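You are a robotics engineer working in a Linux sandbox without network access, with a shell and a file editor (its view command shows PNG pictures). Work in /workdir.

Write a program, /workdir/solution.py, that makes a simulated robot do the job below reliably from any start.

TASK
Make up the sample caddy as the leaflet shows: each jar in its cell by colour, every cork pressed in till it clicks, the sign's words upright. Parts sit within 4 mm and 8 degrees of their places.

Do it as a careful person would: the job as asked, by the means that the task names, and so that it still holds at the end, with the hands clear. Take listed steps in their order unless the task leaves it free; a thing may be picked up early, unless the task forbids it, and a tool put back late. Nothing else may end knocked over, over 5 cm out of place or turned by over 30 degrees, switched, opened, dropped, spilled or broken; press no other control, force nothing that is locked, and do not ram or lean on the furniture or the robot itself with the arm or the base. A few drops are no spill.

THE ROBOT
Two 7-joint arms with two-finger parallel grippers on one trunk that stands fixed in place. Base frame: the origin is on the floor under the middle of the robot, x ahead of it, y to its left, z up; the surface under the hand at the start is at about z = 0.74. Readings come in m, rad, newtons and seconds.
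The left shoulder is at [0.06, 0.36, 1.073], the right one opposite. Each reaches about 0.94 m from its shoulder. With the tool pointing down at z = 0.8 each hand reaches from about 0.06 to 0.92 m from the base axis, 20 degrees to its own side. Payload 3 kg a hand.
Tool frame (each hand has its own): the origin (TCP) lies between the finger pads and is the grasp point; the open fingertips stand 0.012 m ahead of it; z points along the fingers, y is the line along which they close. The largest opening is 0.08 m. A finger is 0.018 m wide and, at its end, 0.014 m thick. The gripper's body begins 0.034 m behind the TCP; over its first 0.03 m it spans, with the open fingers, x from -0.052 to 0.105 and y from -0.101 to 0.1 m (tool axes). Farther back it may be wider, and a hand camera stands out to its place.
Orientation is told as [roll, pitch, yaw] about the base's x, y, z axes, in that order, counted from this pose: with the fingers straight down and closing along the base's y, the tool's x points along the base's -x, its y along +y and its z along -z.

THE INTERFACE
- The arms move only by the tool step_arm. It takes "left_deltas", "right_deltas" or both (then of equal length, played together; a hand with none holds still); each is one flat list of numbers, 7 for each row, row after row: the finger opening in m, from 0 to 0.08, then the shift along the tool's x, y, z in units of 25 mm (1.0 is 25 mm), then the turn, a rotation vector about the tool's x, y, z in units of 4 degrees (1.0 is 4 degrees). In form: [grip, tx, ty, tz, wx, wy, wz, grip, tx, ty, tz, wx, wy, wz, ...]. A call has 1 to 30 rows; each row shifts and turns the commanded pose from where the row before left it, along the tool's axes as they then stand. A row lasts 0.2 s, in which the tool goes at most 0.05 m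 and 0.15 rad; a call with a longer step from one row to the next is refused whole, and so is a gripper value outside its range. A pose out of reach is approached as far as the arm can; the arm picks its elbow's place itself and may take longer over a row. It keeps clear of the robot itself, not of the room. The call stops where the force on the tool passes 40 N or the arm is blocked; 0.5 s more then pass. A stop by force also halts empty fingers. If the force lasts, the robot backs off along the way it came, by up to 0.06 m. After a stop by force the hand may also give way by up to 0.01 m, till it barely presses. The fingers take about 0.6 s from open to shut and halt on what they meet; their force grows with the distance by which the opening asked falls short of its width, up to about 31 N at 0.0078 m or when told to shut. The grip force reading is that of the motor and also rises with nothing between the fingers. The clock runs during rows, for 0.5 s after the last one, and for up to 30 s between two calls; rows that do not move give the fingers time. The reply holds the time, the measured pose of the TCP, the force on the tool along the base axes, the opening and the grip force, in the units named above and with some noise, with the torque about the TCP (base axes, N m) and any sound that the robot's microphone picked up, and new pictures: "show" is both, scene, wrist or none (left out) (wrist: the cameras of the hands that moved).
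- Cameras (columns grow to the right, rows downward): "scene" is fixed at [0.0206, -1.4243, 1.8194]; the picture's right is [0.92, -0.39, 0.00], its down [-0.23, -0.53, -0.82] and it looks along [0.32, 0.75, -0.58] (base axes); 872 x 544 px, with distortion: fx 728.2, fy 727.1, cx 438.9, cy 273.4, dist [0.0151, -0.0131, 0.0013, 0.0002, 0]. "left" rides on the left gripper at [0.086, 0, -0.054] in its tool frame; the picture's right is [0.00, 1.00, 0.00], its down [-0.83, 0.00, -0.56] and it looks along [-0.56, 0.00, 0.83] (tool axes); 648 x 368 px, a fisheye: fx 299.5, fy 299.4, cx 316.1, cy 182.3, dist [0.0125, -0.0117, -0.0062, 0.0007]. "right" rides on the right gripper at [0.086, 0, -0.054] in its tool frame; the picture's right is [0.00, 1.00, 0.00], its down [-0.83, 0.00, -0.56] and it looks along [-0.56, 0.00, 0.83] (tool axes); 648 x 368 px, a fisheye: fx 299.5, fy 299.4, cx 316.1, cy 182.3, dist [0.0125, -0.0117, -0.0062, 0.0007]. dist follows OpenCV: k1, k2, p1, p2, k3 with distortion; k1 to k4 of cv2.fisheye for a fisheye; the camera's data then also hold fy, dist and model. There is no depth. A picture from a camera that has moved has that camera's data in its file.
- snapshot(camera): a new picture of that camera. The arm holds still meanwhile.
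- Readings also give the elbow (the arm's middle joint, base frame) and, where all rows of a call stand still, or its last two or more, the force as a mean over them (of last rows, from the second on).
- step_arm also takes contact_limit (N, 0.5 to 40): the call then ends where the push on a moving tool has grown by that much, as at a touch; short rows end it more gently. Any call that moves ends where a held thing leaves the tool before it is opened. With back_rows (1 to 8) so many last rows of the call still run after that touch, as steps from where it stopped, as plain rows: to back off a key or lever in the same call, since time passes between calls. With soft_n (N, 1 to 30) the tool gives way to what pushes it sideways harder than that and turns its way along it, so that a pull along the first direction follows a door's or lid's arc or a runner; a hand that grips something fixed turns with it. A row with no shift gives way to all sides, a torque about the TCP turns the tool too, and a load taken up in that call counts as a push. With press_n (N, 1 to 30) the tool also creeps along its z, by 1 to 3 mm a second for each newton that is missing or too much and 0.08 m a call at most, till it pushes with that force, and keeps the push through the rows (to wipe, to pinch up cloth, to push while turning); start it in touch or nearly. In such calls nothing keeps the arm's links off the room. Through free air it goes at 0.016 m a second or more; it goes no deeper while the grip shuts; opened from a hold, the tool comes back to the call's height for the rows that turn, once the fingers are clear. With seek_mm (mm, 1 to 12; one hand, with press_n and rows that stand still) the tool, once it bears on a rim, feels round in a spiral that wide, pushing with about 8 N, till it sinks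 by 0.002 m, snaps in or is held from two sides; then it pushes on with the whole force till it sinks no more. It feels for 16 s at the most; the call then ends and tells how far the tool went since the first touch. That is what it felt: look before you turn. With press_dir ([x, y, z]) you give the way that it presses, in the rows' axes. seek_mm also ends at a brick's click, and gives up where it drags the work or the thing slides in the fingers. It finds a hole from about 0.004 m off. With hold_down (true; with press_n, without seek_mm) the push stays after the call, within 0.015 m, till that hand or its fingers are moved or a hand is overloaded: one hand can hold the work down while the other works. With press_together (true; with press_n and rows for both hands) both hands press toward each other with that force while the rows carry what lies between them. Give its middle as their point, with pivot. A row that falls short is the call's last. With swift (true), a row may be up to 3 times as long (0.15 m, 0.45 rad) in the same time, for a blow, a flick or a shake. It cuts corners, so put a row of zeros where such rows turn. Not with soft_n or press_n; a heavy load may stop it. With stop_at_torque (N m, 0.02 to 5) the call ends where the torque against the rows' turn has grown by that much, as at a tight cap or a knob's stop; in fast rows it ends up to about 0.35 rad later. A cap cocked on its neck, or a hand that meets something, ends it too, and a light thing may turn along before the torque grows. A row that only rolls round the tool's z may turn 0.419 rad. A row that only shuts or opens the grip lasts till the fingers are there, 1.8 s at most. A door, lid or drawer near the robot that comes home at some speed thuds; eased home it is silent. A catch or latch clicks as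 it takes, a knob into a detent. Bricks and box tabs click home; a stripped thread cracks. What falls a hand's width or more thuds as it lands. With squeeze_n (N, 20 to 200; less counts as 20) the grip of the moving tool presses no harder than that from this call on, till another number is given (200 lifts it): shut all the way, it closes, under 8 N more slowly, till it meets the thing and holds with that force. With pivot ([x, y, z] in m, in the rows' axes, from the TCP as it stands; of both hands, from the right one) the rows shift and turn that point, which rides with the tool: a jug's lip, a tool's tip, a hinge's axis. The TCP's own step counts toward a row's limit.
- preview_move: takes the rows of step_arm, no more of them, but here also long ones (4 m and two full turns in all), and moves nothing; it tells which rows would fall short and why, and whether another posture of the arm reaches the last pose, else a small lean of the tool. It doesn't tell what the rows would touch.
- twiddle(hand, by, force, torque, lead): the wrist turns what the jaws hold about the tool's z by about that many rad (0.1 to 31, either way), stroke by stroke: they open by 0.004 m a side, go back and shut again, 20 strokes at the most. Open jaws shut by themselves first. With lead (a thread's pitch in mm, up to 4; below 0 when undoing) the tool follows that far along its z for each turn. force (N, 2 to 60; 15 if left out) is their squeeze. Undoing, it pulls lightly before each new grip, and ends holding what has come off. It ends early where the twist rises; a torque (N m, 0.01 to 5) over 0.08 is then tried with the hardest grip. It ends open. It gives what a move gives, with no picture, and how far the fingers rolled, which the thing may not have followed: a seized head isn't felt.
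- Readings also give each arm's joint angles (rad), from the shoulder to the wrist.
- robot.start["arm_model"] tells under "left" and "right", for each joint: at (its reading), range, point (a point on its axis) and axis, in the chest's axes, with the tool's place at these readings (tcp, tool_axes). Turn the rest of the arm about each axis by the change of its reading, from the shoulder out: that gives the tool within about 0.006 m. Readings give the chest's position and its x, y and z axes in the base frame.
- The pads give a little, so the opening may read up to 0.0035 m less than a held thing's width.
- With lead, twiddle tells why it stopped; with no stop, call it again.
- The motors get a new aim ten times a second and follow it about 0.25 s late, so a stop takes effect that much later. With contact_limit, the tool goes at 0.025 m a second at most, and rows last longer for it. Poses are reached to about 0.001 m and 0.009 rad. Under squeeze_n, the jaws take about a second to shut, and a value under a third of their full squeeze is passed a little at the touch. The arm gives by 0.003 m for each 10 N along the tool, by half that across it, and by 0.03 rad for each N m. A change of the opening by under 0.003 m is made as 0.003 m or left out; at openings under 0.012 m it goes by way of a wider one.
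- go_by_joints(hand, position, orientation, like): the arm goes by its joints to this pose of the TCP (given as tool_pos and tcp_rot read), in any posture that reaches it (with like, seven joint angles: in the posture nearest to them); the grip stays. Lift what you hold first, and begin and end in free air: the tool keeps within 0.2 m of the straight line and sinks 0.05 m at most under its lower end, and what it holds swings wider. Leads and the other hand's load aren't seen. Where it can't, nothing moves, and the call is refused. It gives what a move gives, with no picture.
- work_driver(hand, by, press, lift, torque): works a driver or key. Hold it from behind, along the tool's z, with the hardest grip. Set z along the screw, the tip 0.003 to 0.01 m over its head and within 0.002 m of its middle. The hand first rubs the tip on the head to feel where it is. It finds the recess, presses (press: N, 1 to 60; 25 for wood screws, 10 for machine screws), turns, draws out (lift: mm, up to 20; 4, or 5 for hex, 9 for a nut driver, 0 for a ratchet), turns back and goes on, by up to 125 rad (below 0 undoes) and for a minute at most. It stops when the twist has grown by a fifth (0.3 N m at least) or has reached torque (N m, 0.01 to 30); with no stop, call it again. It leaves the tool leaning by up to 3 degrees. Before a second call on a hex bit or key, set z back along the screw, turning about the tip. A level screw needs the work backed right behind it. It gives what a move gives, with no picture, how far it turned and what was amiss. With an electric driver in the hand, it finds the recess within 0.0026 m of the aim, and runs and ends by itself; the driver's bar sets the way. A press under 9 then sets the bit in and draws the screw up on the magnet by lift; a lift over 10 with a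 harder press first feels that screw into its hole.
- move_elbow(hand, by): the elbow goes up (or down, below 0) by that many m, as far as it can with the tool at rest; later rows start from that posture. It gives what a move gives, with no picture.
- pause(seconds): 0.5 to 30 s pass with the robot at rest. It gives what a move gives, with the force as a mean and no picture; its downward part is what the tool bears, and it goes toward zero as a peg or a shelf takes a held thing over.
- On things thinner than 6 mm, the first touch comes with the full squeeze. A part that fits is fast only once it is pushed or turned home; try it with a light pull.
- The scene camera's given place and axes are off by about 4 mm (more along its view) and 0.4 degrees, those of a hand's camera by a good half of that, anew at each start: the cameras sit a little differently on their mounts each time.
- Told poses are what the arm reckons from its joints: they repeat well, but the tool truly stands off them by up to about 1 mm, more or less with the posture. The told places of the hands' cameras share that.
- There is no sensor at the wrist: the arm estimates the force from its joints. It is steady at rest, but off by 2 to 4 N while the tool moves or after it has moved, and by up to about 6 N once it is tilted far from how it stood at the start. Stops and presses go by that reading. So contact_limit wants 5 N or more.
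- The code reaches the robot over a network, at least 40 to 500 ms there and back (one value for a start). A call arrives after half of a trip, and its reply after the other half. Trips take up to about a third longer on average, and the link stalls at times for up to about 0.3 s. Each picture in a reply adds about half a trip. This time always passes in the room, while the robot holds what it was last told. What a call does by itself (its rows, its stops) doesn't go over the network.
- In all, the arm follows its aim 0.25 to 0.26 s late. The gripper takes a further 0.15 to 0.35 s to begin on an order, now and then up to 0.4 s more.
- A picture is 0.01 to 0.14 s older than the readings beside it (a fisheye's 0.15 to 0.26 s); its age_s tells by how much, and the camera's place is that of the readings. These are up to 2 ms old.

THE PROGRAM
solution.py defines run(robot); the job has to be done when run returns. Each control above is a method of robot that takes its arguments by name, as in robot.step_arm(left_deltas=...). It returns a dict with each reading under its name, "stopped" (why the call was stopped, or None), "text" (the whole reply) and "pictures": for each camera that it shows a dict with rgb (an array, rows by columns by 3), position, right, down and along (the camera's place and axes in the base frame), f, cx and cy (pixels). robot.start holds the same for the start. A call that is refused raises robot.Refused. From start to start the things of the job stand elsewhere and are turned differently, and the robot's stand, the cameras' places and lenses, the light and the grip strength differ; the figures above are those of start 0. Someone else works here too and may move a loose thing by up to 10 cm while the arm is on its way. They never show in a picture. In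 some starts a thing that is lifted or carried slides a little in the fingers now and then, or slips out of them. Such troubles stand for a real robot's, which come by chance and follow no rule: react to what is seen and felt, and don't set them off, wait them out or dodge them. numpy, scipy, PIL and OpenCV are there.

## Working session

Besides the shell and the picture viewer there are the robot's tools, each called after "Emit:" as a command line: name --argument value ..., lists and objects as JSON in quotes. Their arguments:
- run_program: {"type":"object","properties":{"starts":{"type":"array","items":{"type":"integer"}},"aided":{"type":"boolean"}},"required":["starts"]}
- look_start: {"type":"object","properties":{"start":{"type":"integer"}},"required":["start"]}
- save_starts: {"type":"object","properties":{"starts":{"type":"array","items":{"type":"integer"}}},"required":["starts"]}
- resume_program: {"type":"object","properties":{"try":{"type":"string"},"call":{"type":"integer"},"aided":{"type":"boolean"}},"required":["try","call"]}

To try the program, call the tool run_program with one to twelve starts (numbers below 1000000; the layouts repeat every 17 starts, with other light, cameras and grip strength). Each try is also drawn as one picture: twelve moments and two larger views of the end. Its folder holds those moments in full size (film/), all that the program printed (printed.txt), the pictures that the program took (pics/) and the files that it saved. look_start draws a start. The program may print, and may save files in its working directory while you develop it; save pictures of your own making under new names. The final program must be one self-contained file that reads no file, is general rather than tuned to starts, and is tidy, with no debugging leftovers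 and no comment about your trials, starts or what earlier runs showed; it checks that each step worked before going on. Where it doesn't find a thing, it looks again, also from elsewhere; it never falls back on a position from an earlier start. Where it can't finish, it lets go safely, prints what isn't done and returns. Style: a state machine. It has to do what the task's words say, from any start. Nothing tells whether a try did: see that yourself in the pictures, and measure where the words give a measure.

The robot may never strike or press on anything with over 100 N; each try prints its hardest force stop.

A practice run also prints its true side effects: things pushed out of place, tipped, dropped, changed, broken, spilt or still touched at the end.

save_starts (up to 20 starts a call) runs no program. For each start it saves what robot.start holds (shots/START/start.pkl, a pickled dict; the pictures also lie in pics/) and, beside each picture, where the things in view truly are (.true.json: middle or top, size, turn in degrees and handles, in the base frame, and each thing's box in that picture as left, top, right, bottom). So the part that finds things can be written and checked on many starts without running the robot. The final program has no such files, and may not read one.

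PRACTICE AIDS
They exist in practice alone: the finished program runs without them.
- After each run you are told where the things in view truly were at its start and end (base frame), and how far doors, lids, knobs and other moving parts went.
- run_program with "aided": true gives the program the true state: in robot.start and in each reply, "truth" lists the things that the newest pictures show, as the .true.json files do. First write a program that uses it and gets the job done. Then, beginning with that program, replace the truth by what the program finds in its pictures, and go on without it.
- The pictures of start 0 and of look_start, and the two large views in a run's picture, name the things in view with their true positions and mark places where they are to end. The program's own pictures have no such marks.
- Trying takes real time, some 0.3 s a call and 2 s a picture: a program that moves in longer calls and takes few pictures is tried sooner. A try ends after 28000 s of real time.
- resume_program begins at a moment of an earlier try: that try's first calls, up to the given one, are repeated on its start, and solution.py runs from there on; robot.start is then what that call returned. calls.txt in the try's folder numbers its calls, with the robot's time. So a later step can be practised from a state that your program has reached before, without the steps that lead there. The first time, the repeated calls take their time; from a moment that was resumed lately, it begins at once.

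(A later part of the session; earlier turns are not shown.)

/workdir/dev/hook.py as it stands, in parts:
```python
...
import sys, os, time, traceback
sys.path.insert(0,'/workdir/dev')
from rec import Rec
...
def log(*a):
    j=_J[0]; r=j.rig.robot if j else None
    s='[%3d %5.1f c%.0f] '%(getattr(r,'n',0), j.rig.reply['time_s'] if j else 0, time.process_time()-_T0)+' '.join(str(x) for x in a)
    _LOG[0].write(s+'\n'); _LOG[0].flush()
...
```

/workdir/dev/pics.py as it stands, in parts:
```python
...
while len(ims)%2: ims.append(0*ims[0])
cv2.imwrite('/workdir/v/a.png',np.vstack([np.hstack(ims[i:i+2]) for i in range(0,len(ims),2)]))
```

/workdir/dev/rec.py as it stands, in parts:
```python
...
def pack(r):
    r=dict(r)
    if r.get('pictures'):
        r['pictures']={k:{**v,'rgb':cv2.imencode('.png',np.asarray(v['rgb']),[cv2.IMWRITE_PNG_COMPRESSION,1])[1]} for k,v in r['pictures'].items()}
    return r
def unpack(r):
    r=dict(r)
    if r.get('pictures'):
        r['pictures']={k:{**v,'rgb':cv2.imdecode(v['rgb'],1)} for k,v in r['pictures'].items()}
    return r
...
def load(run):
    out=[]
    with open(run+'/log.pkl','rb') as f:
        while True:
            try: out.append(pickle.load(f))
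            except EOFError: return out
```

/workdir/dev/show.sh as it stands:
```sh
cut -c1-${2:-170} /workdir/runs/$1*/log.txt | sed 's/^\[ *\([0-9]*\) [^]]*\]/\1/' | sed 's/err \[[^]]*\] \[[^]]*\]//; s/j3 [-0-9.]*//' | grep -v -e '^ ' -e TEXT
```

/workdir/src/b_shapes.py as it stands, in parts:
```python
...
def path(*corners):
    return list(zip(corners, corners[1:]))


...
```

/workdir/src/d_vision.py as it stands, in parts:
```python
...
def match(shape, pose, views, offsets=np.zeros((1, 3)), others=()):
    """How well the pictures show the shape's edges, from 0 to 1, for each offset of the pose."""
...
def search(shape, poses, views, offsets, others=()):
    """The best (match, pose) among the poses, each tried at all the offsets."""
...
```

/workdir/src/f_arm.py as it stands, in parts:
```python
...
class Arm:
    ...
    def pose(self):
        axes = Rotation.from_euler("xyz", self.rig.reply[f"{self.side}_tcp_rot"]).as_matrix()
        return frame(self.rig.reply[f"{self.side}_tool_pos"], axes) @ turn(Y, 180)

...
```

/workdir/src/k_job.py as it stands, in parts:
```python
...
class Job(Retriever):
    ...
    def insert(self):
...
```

```bash
cd /workdir; cat > dev/key.py <<'EOF'
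import sys,re
f='/workdir/runs/%s/log.txt'%sys.argv[1]; a=int(sys.argv[2]) if len(sys.argv)>2 else 0; b=int(sys.argv[3]) if len(sys.argv)>3 else 9999
out=[]; on=a>0; line=''
for l in open(f):
    m=re.match(r'\[ *(\d+) +([\d.]+) c\d+\] (.*)',l)
    if not m: continue
    n=int(m[1]); t=m[3].strip()
    if not a<=n<=b: continue
    if 'FORCED' in t: on=True; line+=' %d:%s'%(n,t)
    if not on: continue
    if t.startswith('=='):
        s=t.split()[1]
        if s in ('recover','retrieve'): continue
        if s in ('pick_cork','take','find','make_way','stand_up') or ('jar' in t): continue
        line+=' %d:%s'%(n,s+('('+t.split()[2]+')' if s in('insert','unrack','give_up','check') and len(t.split())>2 else ''))
    elif t.startswith('TROUBLE'): line+=' !'+t[12:]
    elif t.startswith('see_fallen'):
        m=re.search(r'centre \[(.*?)\] lean (\S+) x-heading (\S+) top-heading (\S+)(.*)',t); c=[round(float(x)) for x in m[1].split()]
        e=re.search(r'truth \[(.*?)\] tilt (\S+)',m[5]); 
        print(line); line='  %d %s l%s t%s %s'%(n,' '.join(map(str,c)),m[2],m[4],('e%.0f/%s'%(sum(float(x)**2 for x in e[1].split())**.5,e[2]) if e else 'e?'))
    elif t.startswith('< scoop') or t.startswith('< take_standing') or t.startswith('< carry True'): line+=' '+t[1:].split()[0]
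    elif 'passed its limit' in t: line+=' F40'
print(line)
EOF
for s in 140 141 142 143 148 149; do echo "=== $s"; python3 dev/key.py 029_start$s | cut -c1-230; done
```

```text
=== 140
 338:FORCED DROP spoon 5 !spoon has slipped out of the fingers 341:find_fallen
  343 635 -189 753 l90 t147 e1/90
  345 635 -188 753 l90 t148 e1/90 350:insert(spoon) 357:press 357:check(spoon) 358:insert(sign) 359:FORCED DROP sign 9 !sign has slipped out of the fingers 362:find_fallen
  364 530 65 742 l90 t-0 e3/90
  366 528 64 742 l90 t3 e1/90 366:tip_up 366:drag
  373 529 21 743 l90 t0 e2/90 373:tip_up !sign is not found 384:find_fallen !sign is not found 386:find_fallen !sign is not found 388:find_fallen !sign is not found 391:find_fallen !sign is not found 394:find_fallen !sign is not f
  411 529 19 742 l90 t1 e10/90
  413 518 19 742 l90 t-1 e1/90 413:tip_up
  423 458 21 797 l5 t178 e2/7 take_standing 428:insert(sign) 441:press 441:check(sign) 442:return_rack 451:finish
=== 141
 324:FORCED DROP spoon 13 !spoon has slipped out of the fingers 327:find_fallen
  332 381 -114 753 l90 t148 e9/90
  334 380 -115 753 l90 t147 e9/90 334:lay_out !spoon offers no grip 335:find_fallen
  337 380 -115 753 l90 t147 e9/90
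  339 381 -116 753 l90 t147 e9/90 339:lay_out !spoon offers no grip 340:find_fallen
  342 380 -115 753 l90 t147 e9/90
  344 380 -115 753 l90 t147 e9/90 344:lay_out !spoon offers no grip 345:find_fallen
  347 380 -115 753 l90 t147 e9/90
  349 380 -115 753 l90 t147 e9/90 349:lay_out !spoon offers no grip 350:find_fallen
  352 380 -116 753 l90 t148 e9/90
  354 380 -115 753 l90 t147 e9/90 !spoon offers no grip
  357 380 -115 753 l90 t147 e9/90 357:lay_out !spoon offers no grip 358:find_fallen
  360 380 -115 753 l90 t147 e9/90
  362 380 -115 753 l90 t147 e9/90 362:lay_out !spoon offers no grip 363:find_fallen
  365 380 -116 753 l90 t148 e9/90
  367 380 -115 753 l90 t147 e9/90 367:lay_out !spoon offers no grip 368:find_fallen
  370 380 -115 753 l90 t147 e9/90
  372 380 -115 753 l90 t147 e9/90 372:lay_out !spoon offers no grip 373:find_fallen
  375 380 -115 753 l90 t147 e9/90
  380 380 -115 753 l90 t147 e9/90 !spoon offers no grip 380:give_up(spoon) 380:insert(sign) 394:press 394:check(sign) 395:return_rack 395:finish
=== 142
 372:FORCED DROP spoon 11 !spoon has slipped out of the fingers 375:find_fallen
  377 452 -124 745 l90 t173 e2/90
  379 452 -124 745 l90 t173 e2/90 379:lay_out !spoon offers no grip 380:find_fallen
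  382 452 -124 745 l90 t172 e2/90
  384 451 -124 745 l90 t172 e2/90 384:lay_out !spoon offers no grip 385:find_fallen
  387 452 -124 745 l90 t173 e2/90
  389 452 -124 745 l90 t172 e2/90 389:lay_out !spoon offers no grip 390:find_fallen
  392 451 -124 745 l90 t172 e2/90
  394 452 -124 745 l90 t173 e2/90 394:lay_out !spoon offers no grip 395:find_fallen
  397 452 -124 745 l90 t173 e2/90
  399 451 -124 745 l90 t172 e2/90 !spoon offers no grip
  402 452 -124 745 l90 t172 e2/90 402:lay_out !spoon offers no grip 403:find_fallen
  405 452 -124 745 l90 t173 e2/90
  407 452 -124 745 l90 t173 e2/90 407:lay_out !spoon offers no grip 408:find_fallen
  410 451 -124 745 l90 t173 e2/90
  412 452 -124 745 l90 t172 e2/90 412:lay_out !spoon offers no grip 413:find_fallen
  415 452 -124 745 l90 t173 e2/90
  417 452 -124 745 l90 t172 e2/90 417:lay_out !spoon offers no grip 418:find_fallen
  420 452 -124 745 l90 t173 e2/90
  422 452 -123 745 l90 t172 e2/90 !spoon offers no grip 422:give_up(spoon) 422:insert(sign) 423:FORCED DROP sign 10 !sign has slipped out of the fingers 426:find_fallen !sign is not found 428:find_fallen !sign is not found 430:fin
  439 501 66 769 l63 t-180 e1/62
  441 501 66 769 l63 t-180 e1/62 441:tip_up 441:drag !caddy is not where it was !caddy is not where it was !caddy is not where it was !caddy is not where it was !caddy is not where it was !caddy is not where it was !caddy is not w
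=== 143
 381:FORCED DROP spoon 5 !spoon has slipped out of the fingers 384:find_fallen
  386 570 -260 753 l90 t141 e4/90
  388 568 -263 753 l87 t137 e0/90 388:lay_out !spoon offers no grip 389:find_fallen
  391 568 -262 753 l90 t136 e1/90
  393 570 -262 753 l90 t140 e2/90 398:insert(spoon) 405:press 405:check(spoon) 406:insert(sign) 407:FORCED DROP sign 11 !sign has slipped out of the fingers 410:find_fallen
  412 529 41 742 l90 t-0 e3/90
  414 528 43 742 l90 t-1 e2/90 414:tip_up
  424 460 42 797 l6 t173 e2/7 take_standing 429:insert(sign) 442:press 442:check(sign) 443:return_rack 456:finish
=== 148
 307:FORCED DROP spoon 9 !spoon has slipped out of the fingers 310:find_fallen
  312 482 -130 750 l95 t174 e3/95
  314 481 -130 750 l95 t174 e3/95 314:lay_out carry
  325 450 -269 750 l95 t-90 e5/90 330:insert(spoon) !spoon does not go in 341:insert(spoon) 348:press 348:check(spoon) 349:insert(sign) 363:press 363:check(sign) 364:return_rack 373:finish
=== 149
 356:FORCED DROP spoon 3 !spoon has slipped out of the fingers 358:find_fallen
  360 574 -209 753 l90 t160 e0/90
  362 572 -208 753 l90 t160 e2/90 367:insert(spoon) 374:press 374:check(spoon) 375:insert(sign) 376:FORCED DROP sign 3 !sign has slipped out of the fingers 378:find_fallen
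  380 383 309 750 l90 t-156 e10/90
  382 380 312 749 l90 t-156 e9/90 382:tip_up 382:drag
  389 456 244 742 l89 t-156 e2/90 389:tip_up 389:drag
  401 426 194 742 l90 t172 e2/90 401:tip_up 401:drag !sign cannot be moved 402:find_fallen
  404 426 194 742 l90 t172 e2/90
  406 426 194 742 l90 t172 e2/90 406:tip_up 406:drag !sign cannot be moved 407:find_fallen
  409 426 194 742 l90 t172 e2/90
  411 425 194 742 l90 t172 e2/90 !sign offers no grip
  414 426 194 742 l90 t172 e2/90 414:tip_up 414:drag !sign cannot be moved 415:find_fallen
  417 426 194 742 l90 t172 e2/90
  419 426 195 742 l90 t172 e2/90 419:tip_up 419:drag !sign cannot be moved 420:find_fallen
  422 426 194 742 l90 t172 e3/90
  424 426 194 742 l90 t172 e2/90 424:tip_up 424:drag !sign cannot be moved 425:find_fallen
  427 426 194 742 l90 t172 e2/90
  429 426 194 742 l90 t172 e2/90 429:tip_up 429:drag !sign cannot be moved 430:find_fallen
  432 426 194 742 l90 t172 e2/90
  434 426 194 742 l90 t172 e2/90 !sign offers no grip
  437 426 194 742 l90 t172 e2/90 437:tip_up 437:drag !sign cannot be moved 438:find_fallen
  440 426 194 742 l90 t172 e2/90
  442 426 195 742 l90 t172 e2/90 442:tip_up 442:drag !sign cannot be moved 442:give_up(sign) 442:return_rack 453:finish
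```

```bash
cd /workdir; for s in 145 147 150 151; do echo "=== $s"; python3 dev/key.py 029_start$s | cut -c1-250 | awk 'NR<=34'; done
```

```text
=== 145
 50:FORCED DROP long divider 15 !long divider has slipped out of the fingers 53:find_fallen
  55 380 31 786 l90 t-175 e16/90
  57 381 31 786 l90 t-176 e15/90 57:lay_out !long divider did not come between the fingers 64:find_fallen
  66 379 31 786 l90 t-174 e16/90
  68 382 31 786 l90 t-177 e15/90 68:lay_out !long divider did not come between the fingers 75:find_fallen
  77 379 31 786 l90 t-174 e16/90
  79 382 31 786 l90 t-176 e15/90 79:lay_out !long divider did not come between the fingers 86:find_fallen !long divider is not found 88:find_fallen !long divider is not found 90:find_fallen !long divider is not found 92:find_fallen !long divider is n
  98 468 23 764 l2 t-168 e?
  100 468 35 764 l3 t175 e? 100:lay_out 100:drag !long divider is not found 108:find_fallen
  110 470 33 766 l10 t179 e?
  112 468 28 764 l2 t179 e? !long divider offers no grip 112:give_up(long) 112:unrack(first) 118:insert(first) 125:press !first short divider is not home 131:press !first short divider is not home 137:press !first short divider is not home
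  145 396 62 786 l7 t90 e2/3 take_standing 150:insert(first) !caddy is not where it was 154:FORCED DROP sign 2 !caddy is not found !caddy is not found !caddy is not found !caddy is not found !caddy is not found !caddy is not found !caddy is not found
=== 147
 35:FORCED DROP sign 13 !sign has slipped out of the fingers 37:find_fallen
  40 514 -11 767 l70 t-179 e5/66
  43 513 -11 767 l70 t-180 e5/66 43:tip_up 43:drag
  50 515 -72 767 l70 t-176 e3/67 50:tip_up 50:drag
  57 513 -73 767 l70 t-177 e3/67 57:tip_up 57:drag
  64 515 -73 767 l70 t-176 e3/67 64:tip_up 64:drag
  71 515 -72 767 l70 t-176 e3/67 !sign offers no grip
  74 515 -74 767 l70 t-176 e2/67 74:tip_up 74:drag
  81 513 -73 767 l70 t-177 e3/67 81:tip_up 81:drag
  88 514 -73 767 l70 t-177 e3/67 88:tip_up 88:drag
  95 515 -73 767 l70 t-176 e2/67 95:tip_up 95:drag
  102 513 -73 767 l70 t-177 e3/67 !sign offers no grip
  105 515 -74 767 l70 t-176 e2/67 105:tip_up 105:drag
  112 513 -73 767 l70 t-177 e3/67 112:tip_up 112:drag
  119 515 -72 767 l70 t-176 e3/67 119:tip_up 119:drag
  126 513 -73 767 l70 t-177 e3/67 126:tip_up 126:drag
  133 513 -73 767 l70 t-177 e3/67 !sign offers no grip 134:unrack(long) 140:insert(long) 147:press 152:check(long) 153:unrack(first) 159:insert(first) 159:FORCED DROP first short divider 15 !first short divider has slipped out of the fingers 162:find
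  165 407 72 794 l91 t92 e1/90
  168 406 72 794 l91 t92 e2/90 168:lay_out F40 carry
  179 400 -74 787 l92 t-92 e2/90 scoop 185:insert(first) 195:press 200:check(first) 201:unrack(second) 207:insert(second) 215:press 220:check(second) 221:unrack(spoon) 227:insert(spoon) 227:FORCED DROP spoon 10 !spoon has slipped out of the fingers 2
  232 521 -146 778 l90 t138 e8/71
  234 521 -146 778 l90 t138 e8/71 !spoon did not come between the fingers 241:find_fallen
  243 536 -162 776 l93 t-66 e27/76
  245 537 -162 776 l93 t-65 e27/76 !spoon did not come between the fingers 252:find_fallen
  254 521 -265 765 l90 t96 e?
  256 522 -265 765 l90 t102 e? !spoon did not come between the fingers 263:find_fallen
  265 522 -265 764 l91 t101 e? !spoon is not found 268:find_fallen
  270 522 -265 765 l90 t102 e?
  272 520 -266 765 l90 t99 e? !spoon did not come between the fingers 279:find_fallen !spoon is not found 281:find_fallen
  283 515 -265 765 l90 t92 e? !spoon is not found 286:find_fallen !spoon is not found 288:find_fallen
  290 515 -266 765 l90 t92 e? !spoon is not found 293:find_fallen !spoon is not found 295:give_up(spoon)
  297 516 -72 766 l68 t-177 e2/67 297:tip_up 297:drag !sign is not found 305:find_fallen
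  307 517 -72 767 l70 t-177 e2/67
  309 516 -72 766 l68 t-177 e2/67 309:tip_up 309:drag !sign is not found 317:give_up(sign) 317:return_rack 325:finish
=== 150
 80:FORCED DROP second short divider 9 !second short divider has slipped out of the fingers 83:find_fallen
  85 538 -18 749 l104 t90 e2/108
  87 538 -19 749 l104 t90 e2/108 87:lay_out F40 !second short divider did not come between the fingers 95:find_fallen
  98 520 -114 765 l20 t-180 e?
  100 520 -120 765 l26 t-178 e? !second short divider did not come between the fingers 107:find_fallen !second short divider is not found 109:find_fallen
  111 386 32 790 l90 t-91 e?
  113 384 34 786 l93 t-90 e? 113:lay_out !second short divider has slipped out of the fingers 119:find_fallen
  121 390 29 786 l90 t-87 e?
  123 390 30 786 l90 t-88 e? 123:lay_out !ped in row 3 (right hand): the held thing left the tool; the commanded pose is now the measured one !second short divider has slipped out of the fingers 130:find_fallen
  132 402 14 786 l90 t-86 e?
  134 403 14 786 l90 t-85 e? F40 !second short divider has no room for a finger under it 138:find_fallen
  140 403 14 786 l90 t94 e?
  142 402 14 786 l90 t95 e? 142:lay_out !second short divider has slipped out of the fingers 148:find_fallen
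  150 409 -3 790 l90 t-151 e? !caddy is not where it was !caddy is not found 155:give_up(second) 155:unrack(spoon) 161:insert(spoon) 161:FORCED DROP spoon 11 !spoon has slipped out of the fingers !caddy is not found !caddy is not found !caddy is not 
=== 151
 35:FORCED DROP sign 4 !sign has slipped out of the fingers 37:find_fallen
  39 746 -138 791 l40 t-179 e3/40
  41 746 -138 791 l40 t-180 e3/40 take_standing 49:unrack(long) 64:insert(long) 64:FORCED DROP long divider 3 !long divider has slipped out of the fingers 67:find_fallen
  69 774 -173 762 l90 t-180 e2/90
  71 774 -173 762 l90 t-180 e2/90 71:lay_out 71:drag
  78 739 -174 763 l90 t-180 e3/90 78:lay_out 78:drag !long divider cannot be moved 79:find_fallen
  81 739 -174 762 l90 t-179 e1/90
  83 741 -174 762 l90 t180 e3/90 83:lay_out 83:drag !long divider cannot be moved 84:find_fallen
  86 740 -174 762 l90 t-179 e2/90
  88 741 -174 762 l90 t180 e3/90 88:lay_out 88:drag !long divider cannot be moved 89:find_fallen
  91 740 -174 762 l90 t-179 e2/90
  93 740 -174 762 l90 t180 e3/90 !long divider offers no grip
  96 741 -174 762 l90 t180 e3/90 96:lay_out 96:drag !long divider cannot be moved 97:find_fallen
  99 740 -174 762 l90 t-179 e2/90
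  101 741 -174 762 l90 t180 e3/90 101:lay_out 101:drag !long divider cannot be moved 102:find_fallen
  104 740 -174 762 l90 t-179 e2/90
  106 741 -174 762 l90 t180 e3/90 106:lay_out 106:drag !long divider cannot be moved 107:find_fallen
  109 740 -174 762 l90 t-179 e2/90
  111 740 -174 762 l90 t180 e3/90 111:lay_out 111:drag !long divider cannot be moved 112:find_fallen
  114 740 -174 762 l90 t-179 e2/90
  116 741 -174 762 l90 t180 e3/90 !long divider offers no grip 116:give_up(long) 116:unrack(first) !first short divider did not come between the fingers 123:unrack(first) 129:insert(first) 136:press 141:check(first) 142:unrack(second) 148:insert(seco
  172 382 -152 745 l90 t153 e3/90
  174 382 -152 745 l90 t153 e3/90 174:lay_out F40 carry
  186 421 -270 746 l90 t-90 e2/90 191:insert(spoon) 199:press 199:check(spoon) 200:insert(sign) 214:press 214:check(sign) 215:return_rack 224:finish
```

```bash
cd /workdir; for f in runs/0{1[3-9],2[0-9]}_start*/log.txt; do python3 - $f <<'EOF'
import sys,re
L=open(sys.argv[1]).read().split('\n'); forced=-9; grip=None; st=''
n_c=0
for i,l in enumerate(L):
    m=re.match(r'\[ *(\d+) +([\d.]+) c\d+\] (.*)',l)
    if not m: continue
    n=int(m[1]); t=m[3].strip()
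    if 'FORCED' in t: forced=n
    if t.startswith('=='): st=t
    if t.startswith('play'): last=t
    if t.startswith('TROUBLE') and ('slipped out' in t or 'left the tool' in t or 'has slid' in t) and n>forced+3 and 'resumed' not in ''.join(L[:i]):
        print(sys.argv[1].split('/')[1],n,m[2],st[3:30],'|',t[8:50],'|',re.sub(r'err.*','',last)[:50])
EOF
done; ls -d runs/0{1[3-9],2[0-9]}_start* | sed 's/_start.*//' | uniq -c | tr '\n' ' '
```

```text
014_start44 133 302.0 insert green jar | the green jar has slipped out of the finge | play l 1   [581.2 273.5 807.4] 
014_start45 90 219.5 insert second short divider | the second short divider has slipped out o | play r 3  {'contact_limit': 15} [741.7 -222.6 804.
014_start45 243 594.8 insert orange jar | the orange jar has slipped out of the fing | play l 1   [611.1 278.2 807.0] 
014_start45 329 821.7 insert purple jar | the purple jar has slipped out of the fing | play l 1   [793.0 179.6 807.7] 
014_start46 241 576.9 insert cork of the yellow j | the cork of the yellow jar has slipped out | play r 1   [782.4 -439.3 761.4] 
015_start51 344 763.1 take spoon | the sign has slipped out of the fingers | play r 15 L  [746.3 -539.9 902.8] 
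015_start57 375 824.6 insert green jar | the green jar has slipped out of the finge | play l 1   [449.3 268.9 799.9] 
015_start60 118 268.1 insert red jar | the red jar has slipped out of the fingers | play l 1   [670.5 467.2 799.1] 
018_start103 108 279.9 insert red jar | the red jar has slipped out of the fingers | play l 1   [563.7 451.8 807.8] 
018_start110 76 194.7 insert first short divider | the first short divider has slid in the fi | play r 3  {'contact_limit': 6} [394.2 60.1 825.6] 
018_start117 164 414.8 insert orange jar | the orange jar has slipped out of the fing | play l 1   [617.6 227.3 807.2] 
018_start117 278 700.0 insert cork of the orange j | the cork of the orange jar has slipped out | play r 1   [655.5 -153.2 770.4] 
022_start120 40 338.5 insert spoon | the spoon has slipped out of the fingers | play l 1   [402.6 -74.3 883.6] 
029_start140 57 162.1 insert long divider | the long divider has slid in the fingers | play r 4  {'contact_limit': 6} [392.8 35.7 824.4] 
029_start140 200 472.2 insert purple jar | the purple jar has slipped out of the fing | play l 1   [801.7 268.5 807.6] 
029_start144 202 810.9 lay_out first short divider | the first short divider has slipped out of | play r 1   [420.2 -81.6 794.6] 
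029_start146 89 269.6 lay_out first short divider | the first short divider has slipped out of | play r 1   [429.3 -74.4 794.8] 
029_start149 179 441.8 insert purple jar | the purple jar has slipped out of the fing | play l 1   [763.0 285.3 807.8] 
029_start149 247 623.7 insert cork of the green ja | the cork of the green jar has slipped out  | play r 1   [869.9 -366.6 760.9] 
029_start149 324 860.9 stand_up cork of the purple | the cork of the purple jar has slipped out | play r 1   [756.7 -282.3 767.4] 
029_start150 118 441.5 lay_out second short divide | the second short divider has slipped out o | play r 1   [404.6 35.7 792.7] 
029_start150 128 506.2 lay_out second short divide | stopped in row 3 (right hand): the held th | play r 3   [425.0 13.4 809.8] 
029_start150 129 508.8 recover second short divide | the second short divider has slipped out o | play r 3   [425.0 13.4 809.8] 
029_start150 147 633.5 lay_out second short divide | the second short divider has slipped out o | play r 1   [382.5 11.7 793.2] 
      4 runs/013      12 runs/014      12 runs/015       1 runs/016       1 runs/017      12 runs/018      12 runs/019       1 runs/020       1 runs/021       1 runs/022       1 runs/023       1 runs/024       1 runs/025       1 runs/026       1 runs/027       1 runs/028      12 runs/029 
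```

```bash
cd /workdir; p(){ echo "--- $1"; awk -v a=$2 -v b=$3 '{s=$0; sub(/^\[ */,"",s); n=s+0; if(n>=a&&n<=b) print}' runs/$1/log.txt | grep -v "settle\|cork 0\|round 0" | sed 's/err \[[^]]*\] \[[^]]*\]//; s/j3 [-0-9.]*//' | cut -c1-170 | head -${4:-9}; }; p 014_start45 88 92; p 015_start51 341 346; p 018_start103 107 110 6; p 029_start140 199 203 7; p 029_start149 178 182 7;  p 029_start149 246 250 7; p 018_start117 163 167 7; for f in runs/0{14,15,18,29}_start*/log.txt; do grep -c "'s 1 \|play . 1 .*w \(2\.\|[123][0-9]\.\)" $f; done | head -0
```

```text
--- 014_start45
[ 88 216.3 c9]   play r 1   [741.9 -222.7 785.2]  w 2.3 F [-0.6, 0.9, -1.1]  
[ 89 217.9 c9]   play r 3  {'contact_limit': 15} [741.7 -222.6 804.4]  w 2.3 F [-1.3, -0.6, -2.8]   | vs truth [-1.3 0.0 0.2] tilt 0 yaw -90.0
[ 89 217.9 c9] == insert second short divider
[ 90 219.5 c9] TROUBLE the second short divider has slipped out of the fingers
[ 90 219.5 c9] == recover second short divider
[ 91 222.4 c9]   play r 6  {'contact_limit': 25} [667.2 -173.1 890.5]  w 0.0 F [-0.2, 2.0, -1.7]  
[ 91 222.4 c9] == find second short divider
[ 92 227.2 c9]   play r 15 L  [632.9 -159.0 947.4]  w 80.1 F [1.0, 0.5, -1.8]  
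--- 015_start51
[341 753.0 c77]   play r 4 L  [383.5 -105.0 914.0]  w 80.0 F [-0.5, -0.4, 1.0]  
[341 753.0 c77]   see_caddy  | vs truth [-0.7 1.3 0.0] tilt 0 yaw -89.0
[341 753.0 c77] == take spoon
[342 757.9 c77]   play r 17 L  [741.4 -539.4 966.5]  w 32.2 F [0.3, 0.2, 1.8]  
[343 761.8 c78]   play r 15 L  [746.3 -539.9 902.8]  w 32.2 F [0.3, -0.5, 1.3]  
[344 763.1 c78] TROUBLE the sign has slipped out of the fingers
[344 763.1 c78] == recover spoon
[345 763.7 c78]   play r 6  {'contact_limit': 25} [746.4 -540.2 877.5]  w 32.2 F [0.0, 0.6, 2.1]  
[345 763.7 c78]     TEXT ['stopped in row 1 (left hand): the held thing left the tool;']
--- 018_start103
[107 278.2 c19]   play l 1   [563.7 451.8 807.8]  w 31.2 F [0.4, -1.0, 1.3]  
[107 278.2 c19] == insert red jar
[108 279.9 c19] TROUBLE the red jar has slipped out of the fingers
[108 279.9 c19] == recover red jar
[109 282.8 c19]   play l 6  {'contact_limit': 25} [536.4 368.5 914.5]  w 0.0 F [0.4, -0.7, 1.1]  
[109 282.8 c19] == find red jar
--- 029_start140
[199 470.5 c21]   play l 1   [801.7 268.5 807.6]  w 31.4 F [-0.2, 0.5, -1.3]  
[199 470.5 c21] == insert purple jar
[200 472.2 c22] TROUBLE the purple jar has slipped out of the fingers
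[200 472.2 c22] == recover purple jar
[201 475.0 c22]   play l 6  {'contact_limit': 25} [801.0 269.2 948.1]  w 0.0 F [-1.4, 0.0, -0.3]  
[201 475.0 c22] == find purple jar
[202 477.6 c22]   play l 3 L  [776.0 295.6 946.7]  w 79.7 F [-0.7, -0.8, -0.5]  
--- 029_start149
[178 440.0 c20]   play l 1   [763.0 285.3 807.8]  w 31.2 F [-2.1, -0.9, 0.6]  
[178 440.0 c20] == insert purple jar
[179 441.8 c20] TROUBLE the purple jar has slipped out of the fingers
[179 441.8 c20] == recover purple jar
[180 444.8 c20]   play l 6  {'contact_limit': 25} [762.3 285.9 948.9]  w 0.0 F [-0.8, -1.4, -0.2]  
[180 444.8 c20] == find purple jar
[181 447.4 c20]   play l 3 L  [736.5 313.1 946.6]  w 80.0 F [-2.1, -0.3, 0.0]  
--- 029_start149
[246 620.6 c43]   play r 1   [869.9 -366.6 760.9]  w 30.4 F [-0.3, -0.1, -0.8]  
[246 620.6 c43] == insert cork of the green jar
[247 623.7 c43] TROUBLE the cork of the green jar has slipped out of the fingers
[247 623.7 c43] == recover cork of the green jar
[248 626.6 c43]   play r 6  {'contact_limit': 25} [793.1 -290.3 962.1]  w 0.0 F [-0.6, 0.6, -1.0]  
[248 626.6 c43] == find cork of the green jar
[249 631.3 c43]   play r 12 L  [763.6 -268.8 947.1]  w 79.7 F [-0.2, -1.1, -0.6]  
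--- 018_start117
[163 413.0 c25]   play l 1   [617.6 227.3 807.2]  w 31.4 F [-0.4, 0.9, 2.1]  
[163 413.0 c25] == insert orange jar
[164 414.8 c25] TROUBLE the orange jar has slipped out of the fingers
[164 414.8 c25] == recover orange jar
[165 417.8 c25]   play l 6  {'contact_limit': 25} [582.8 200.8 953.7]  w 0.0 F [0.7, -0.5, 0.2]  
[165 417.8 c25] == find orange jar
[166 421.0 c25]   play l 5 L  [563.1 231.4 946.1]  w 79.8 F [1.0, -0.5, 1.4]  
```

```bash
cd /workdir; python3 - <<'EOF'
import sys; sys.path.insert(0,'dev')
from rec import *
for run,n in (('014_start45',90),('015_start51',344),('018_start103',108),('018_start117',164),('018_start117',278),('029_start140',200),('029_start149',179),('029_start149',247),('029_start149',324),('015_start57',375),('015_start60',118),('014_start44',133),('014_start45',243),('014_start45',329),('014_start46',241)):
    try: L=load('/workdir/runs/'+run)
    except Exception as e: print(run,'no rec'); continue
    a,b=unpack(L[n-1][2]),unpack(L[n][2]); k=L[n][1]
    side='left' if 'left_deltas' in k else 'right'
    print(run,n,side,len(k[side+'_deltas'])//7,'rows',np.round(a[side+'_tool_pos'],3),'->',np.round(b[side+'_tool_pos'],3),'dt %.1f'%(b['time_s']-a['time_s']),str(b['stopped'])[:60],b['text'].partition('heard:')[2][:30].replace('\n',' '))
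EOF
```

```text
014_start45 90 right 16 rows [ 0.742 -0.223  0.804] -> [ 0.668 -0.173  0.84 ] dt 1.6 stopped in row 4 (right hand): the held thing left the tool; 
015_start51 344 right 1 rows [ 0.746 -0.54   0.903] -> [ 0.746 -0.54   0.873] dt 1.3 stopped in row 1 (left hand): the held thing left the tool;   thud stopped in row 1 (left h
018_start103 108 left 19 rows [0.564 0.452 0.808] -> [0.537 0.368 0.864] dt 1.7 stopped in row 5 (left hand): the held thing left the tool;  
018_start117 164 left 15 rows [0.618 0.227 0.807] -> [0.583 0.201 0.904] dt 1.8 stopped in row 5 (left hand): the held thing left the tool;  
018_start117 278 right 18 rows [ 0.656 -0.153  0.77 ] -> [ 0.527 -0.067  0.913] dt 3.0 stopped in row 9 (right hand): the held thing left the tool;  thud stopped in row 9 (right 
029_start140 200 left 19 rows [0.802 0.268 0.808] -> [0.801 0.269 0.898] dt 1.7 stopped in row 3 (left hand): the held thing left the tool;  
029_start149 179 left 19 rows [0.763 0.285 0.808] -> [0.763 0.286 0.899] dt 1.8 stopped in row 3 (left hand): the held thing left the tool;  
029_start149 247 right 26 rows [ 0.87  -0.367  0.761] -> [ 0.792 -0.29   0.912] dt 3.1 stopped in row 7 (right hand): the held thing left the tool;  thud stopped in row 7 (right 
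029_start149 324 right 18 rows [ 0.757 -0.282  0.767] -> [ 0.408 -0.27   0.909] dt 4.2 stopped in row 14 (right hand): the held thing left the tool  thud stopped in row 14 (right
015_start57 375 left 9 rows [0.449 0.269 0.8  ] -> [0.442 0.217 0.866] dt 1.5 stopped in row 4 (left hand): the held thing left the tool;  
015_start60 118 left 18 rows [0.67  0.467 0.799] -> [ 0.429 -0.014  0.881] dt 4.3 None 
014_start44 133 left 11 rows [0.581 0.274 0.807] -> [0.513 0.19  0.87 ] dt 1.9 stopped in row 6 (left hand): the held thing left the tool;  
014_start45 243 left 14 rows [0.611 0.278 0.807] -> [0.59  0.257 0.904] dt 1.6 stopped in row 4 (left hand): the held thing left the tool;  
014_start45 329 left 16 rows [0.793 0.18  0.808] -> [0.77  0.174 0.904] dt 1.9 stopped in row 4 (left hand): the held thing left the tool;  
014_start46 241 right 20 rows [ 0.782 -0.439  0.761] -> [ 0.594 -0.192  0.866] dt 3.3 stopped in row 11 (right hand): the held thing left the tool 
```

```bash
cd /workdir; cat > dev/p.sh <<'EOF'
awk -v a=$2 -v b=$3 '{s=$0; sub(/^\[ */,"",s); n=s+0; if(n>=a&&n<=b) print}' /workdir/runs/$1/log.txt | grep -v "settle\|cork 0\|round 0\|fallen [01]\|top_grip None\|take_fallen" | sed 's/err \[[^]]*\] \[[^]]*\]//; s/j3 [-0-9.]*//; s/^\[ *\([0-9]*\) [^]]*\]/\1/; s/contact_limit/cl/' | cut -c1-${4:-150}
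EOF
bash dev/p.sh 029_start140 374 383; bash dev/p.sh 029_start140 414 421; echo; python3 dev/key.py 029_start144 127 | cut -c1-200 | head -50
```

```text
374   play l 29   [611.2 21.0 766.6]  w 60.0 F [1.2, 0.8, 0.6]   | true [528 21 741] tilt 90 yaw -90.0
375   play l 12  {'cl': 7} [610.6 20.8 753.1]  w 59.9 F [0.2, 0.0, 4.9]   | true [528 21 741] tilt 90 yaw -90.0
376   play l 1   [610.6 20.8 753.1]  w 59.9 F [0.6, -0.3, 5.2]   | true [528 21 741] tilt 90 yaw -90.0
377   play l 6   [590.9 21.1 753.2]  w 59.8 F [7.1, 0.3, 2.4]   | true [524 20 742] tilt 90 yaw -88.0
378   play l 8   [586.7 20.7 767.7]  w 60.1 F [7.5, -1.0, -0.9]   | true [520 20 749] tilt 83 yaw -90.0
380   play l 43   [468.3 20.1 860.1]  w 60.0 F [0.4, 0.6, -1.1]   | true [519 19 741] tilt 90 yaw -91.0
381   play l 8   [482.3 20.0 910.0]  w 60.0 F [0.3, 2.0, -1.1]   | true [519 19 741] tilt 90 yaw -91.0
381 == retrieve sign
382   play l 16 L  [461.2 23.9 921.6]  w 80.0 F [-0.9, 1.0, -1.4]   | true [519 19 741] tilt 90 yaw -91.0
383   play l 14 L  [457.1 19.6 921.7]  w 80.0 F [1.0, 0.5, -0.4]   | true [519 19 741] tilt 90 yaw -91.0
383   see_caddy  | vs truth [0.2 0.4 0.0] tilt 0 yaw -91.0
383 TROUBLE the sign is not found
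383 == recover sign
414   play l 29   [598.9 17.7 766.0]  w 60.0 F [-2.8, 2.1, -0.4]   | true [519 19 741] tilt 90 yaw -91.0
415   play l 12  {'cl': 7} [599.6 18.4 753.2]  w 60.0 F [0.4, 0.2, -0.1]   | true [519 19 741] tilt 90 yaw -91.0
415     TEXT ['stopped in row 12 (left hand): TOUCH']
416   play l 1   [599.6 18.4 753.2]  w 60.0 F [0.0, 0.3, 0.1]   | true [519 19 741] tilt 90 yaw -91.0
417   play l 4   [586.0 19.0 753.9]  w 60.0 F [6.2, -1.0, -1.1]   | true [518 19 742] tilt 90 yaw -91.0
418   play l 8   [583.0 17.7 770.6]  w 60.1 F [8.6, -0.6, 0.0]   | true [517 19 754] tilt 77 yaw -91.0
420   play l 43   [464.7 19.8 860.8]  w 60.0 F [-0.2, -0.5, -0.3]   | true [460 20 797] tilt 7 yaw -91.0
421   play l 8   [479.8 19.9 910.4]  w 60.0 F [2.0, -0.9, -1.1]   | true [460 20 797] tilt 7 yaw -91.0
421 == retrieve sign


  129 413 196 741 l89 t89 e2/90 129:tip_up
  139 414 115 800 l3 t-73 e4/4 take_standing 144:unrack(long) 151:insert(long) 162:press 167:check(long) 168:unrack(first) 174:insert(first) 174:FORCED DROP first short divider 12 !first short divider
  179 384 -64 786 l90 t91 e?
  181 383 -65 786 l90 t92 e? 181:lay_out carry !caddy is not where it was
  197 401 -82 787 l88 t-88 e? 197:lay_out !first short divider has slipped out of the fingers 203:find_fallen
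  205 403 -89 786 l90 t-88 e?
  207 403 -88 786 l90 t-88 e? 207:lay_out carry !caddy is not where it was
  226 394 -248 788 l90 t-87 e? 226:lay_out 226:drag !first short divider is not found 234:find_fallen
  236 396 -250 786 l90 t-87 e?
  238 396 -250 786 l90 t-87 e? !first short divider offers no grip
  241 395 -250 786 l90 t-87 e? 241:lay_out 241:drag F40
  248 396 -250 784 l90 t-86 e? 248:lay_out 248:drag !first short divider is not found 256:find_fallen
  258 395 -251 784 l94 t-89 e?
  260 395 -251 784 l94 t-89 e? 260:lay_out 260:drag F40
  267 396 -252 786 l95 t-88 e? 267:lay_out 267:drag F40
  274 394 -251 787 l88 t-87 e? !first short divider offers no grip
  277 394 -251 787 l88 t-88 e? 277:lay_out 277:drag F40
  284 395 -251 787 l88 t-87 e? 284:lay_out 284:drag F40
  291 394 -250 786 l87 t-87 e? 291:lay_out 291:drag F40
  301 396 -251 786 l90 t-88 e? 301:lay_out 301:drag F40
  308 396 -251 786 l91 t-88 e? !first short divider offers no grip
  311 396 -251 786 l91 t-88 e? 311:lay_out 311:drag F40
  318 395 -252 786 l94 t-88 e? 318:lay_out 318:drag F40
  325 396 -251 786 l90 t92 e? 325:lay_out 325:drag F40
  332 397 -250 784 l90 t92 e? 332:lay_out 332:drag !first short divider is not found 340:give_up(first) 340:give_up(second) 340:give_up(spoon) 340:give_up(sign) 344:return_rack !rack is not where it w
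```

```bash
cd /workdir; cat > dev/mp.py <<'EOF'
import sys; sys.path.insert(0,'/workdir/dev')
from rec import *
ims=[]
for spec in sys.argv[1:]:
    run,ns=spec.split(':'); L=load('/workdir/runs/029_start'+run if '_' not in run else '/workdir/runs/'+run)
    for n in map(int,ns.split(',')):
        r=unpack(L[n][2])
        for k,v in (r.get('pictures') or {}).items():
            im=np.ascontiguousarray(v['rgb'][...,::-1]); im=(255*(im/255)**.75).astype(np.uint8); cv2.putText(im,'%s %d %s'%(run,n,k),(40,20),0,.6,(255,255,255),2); ims.append(im)
while len(ims)%2: ims.append(0*ims[0])
cv2.imwrite('/workdir/v/a.png',np.vstack([np.hstack(ims[i:i+2]) for i in range(0,len(ims),2)]))
EOF
python3 dev/mp.py 146:68 144:181 145:57 150:87 147:234 142:441
```

```text
(no output)
```

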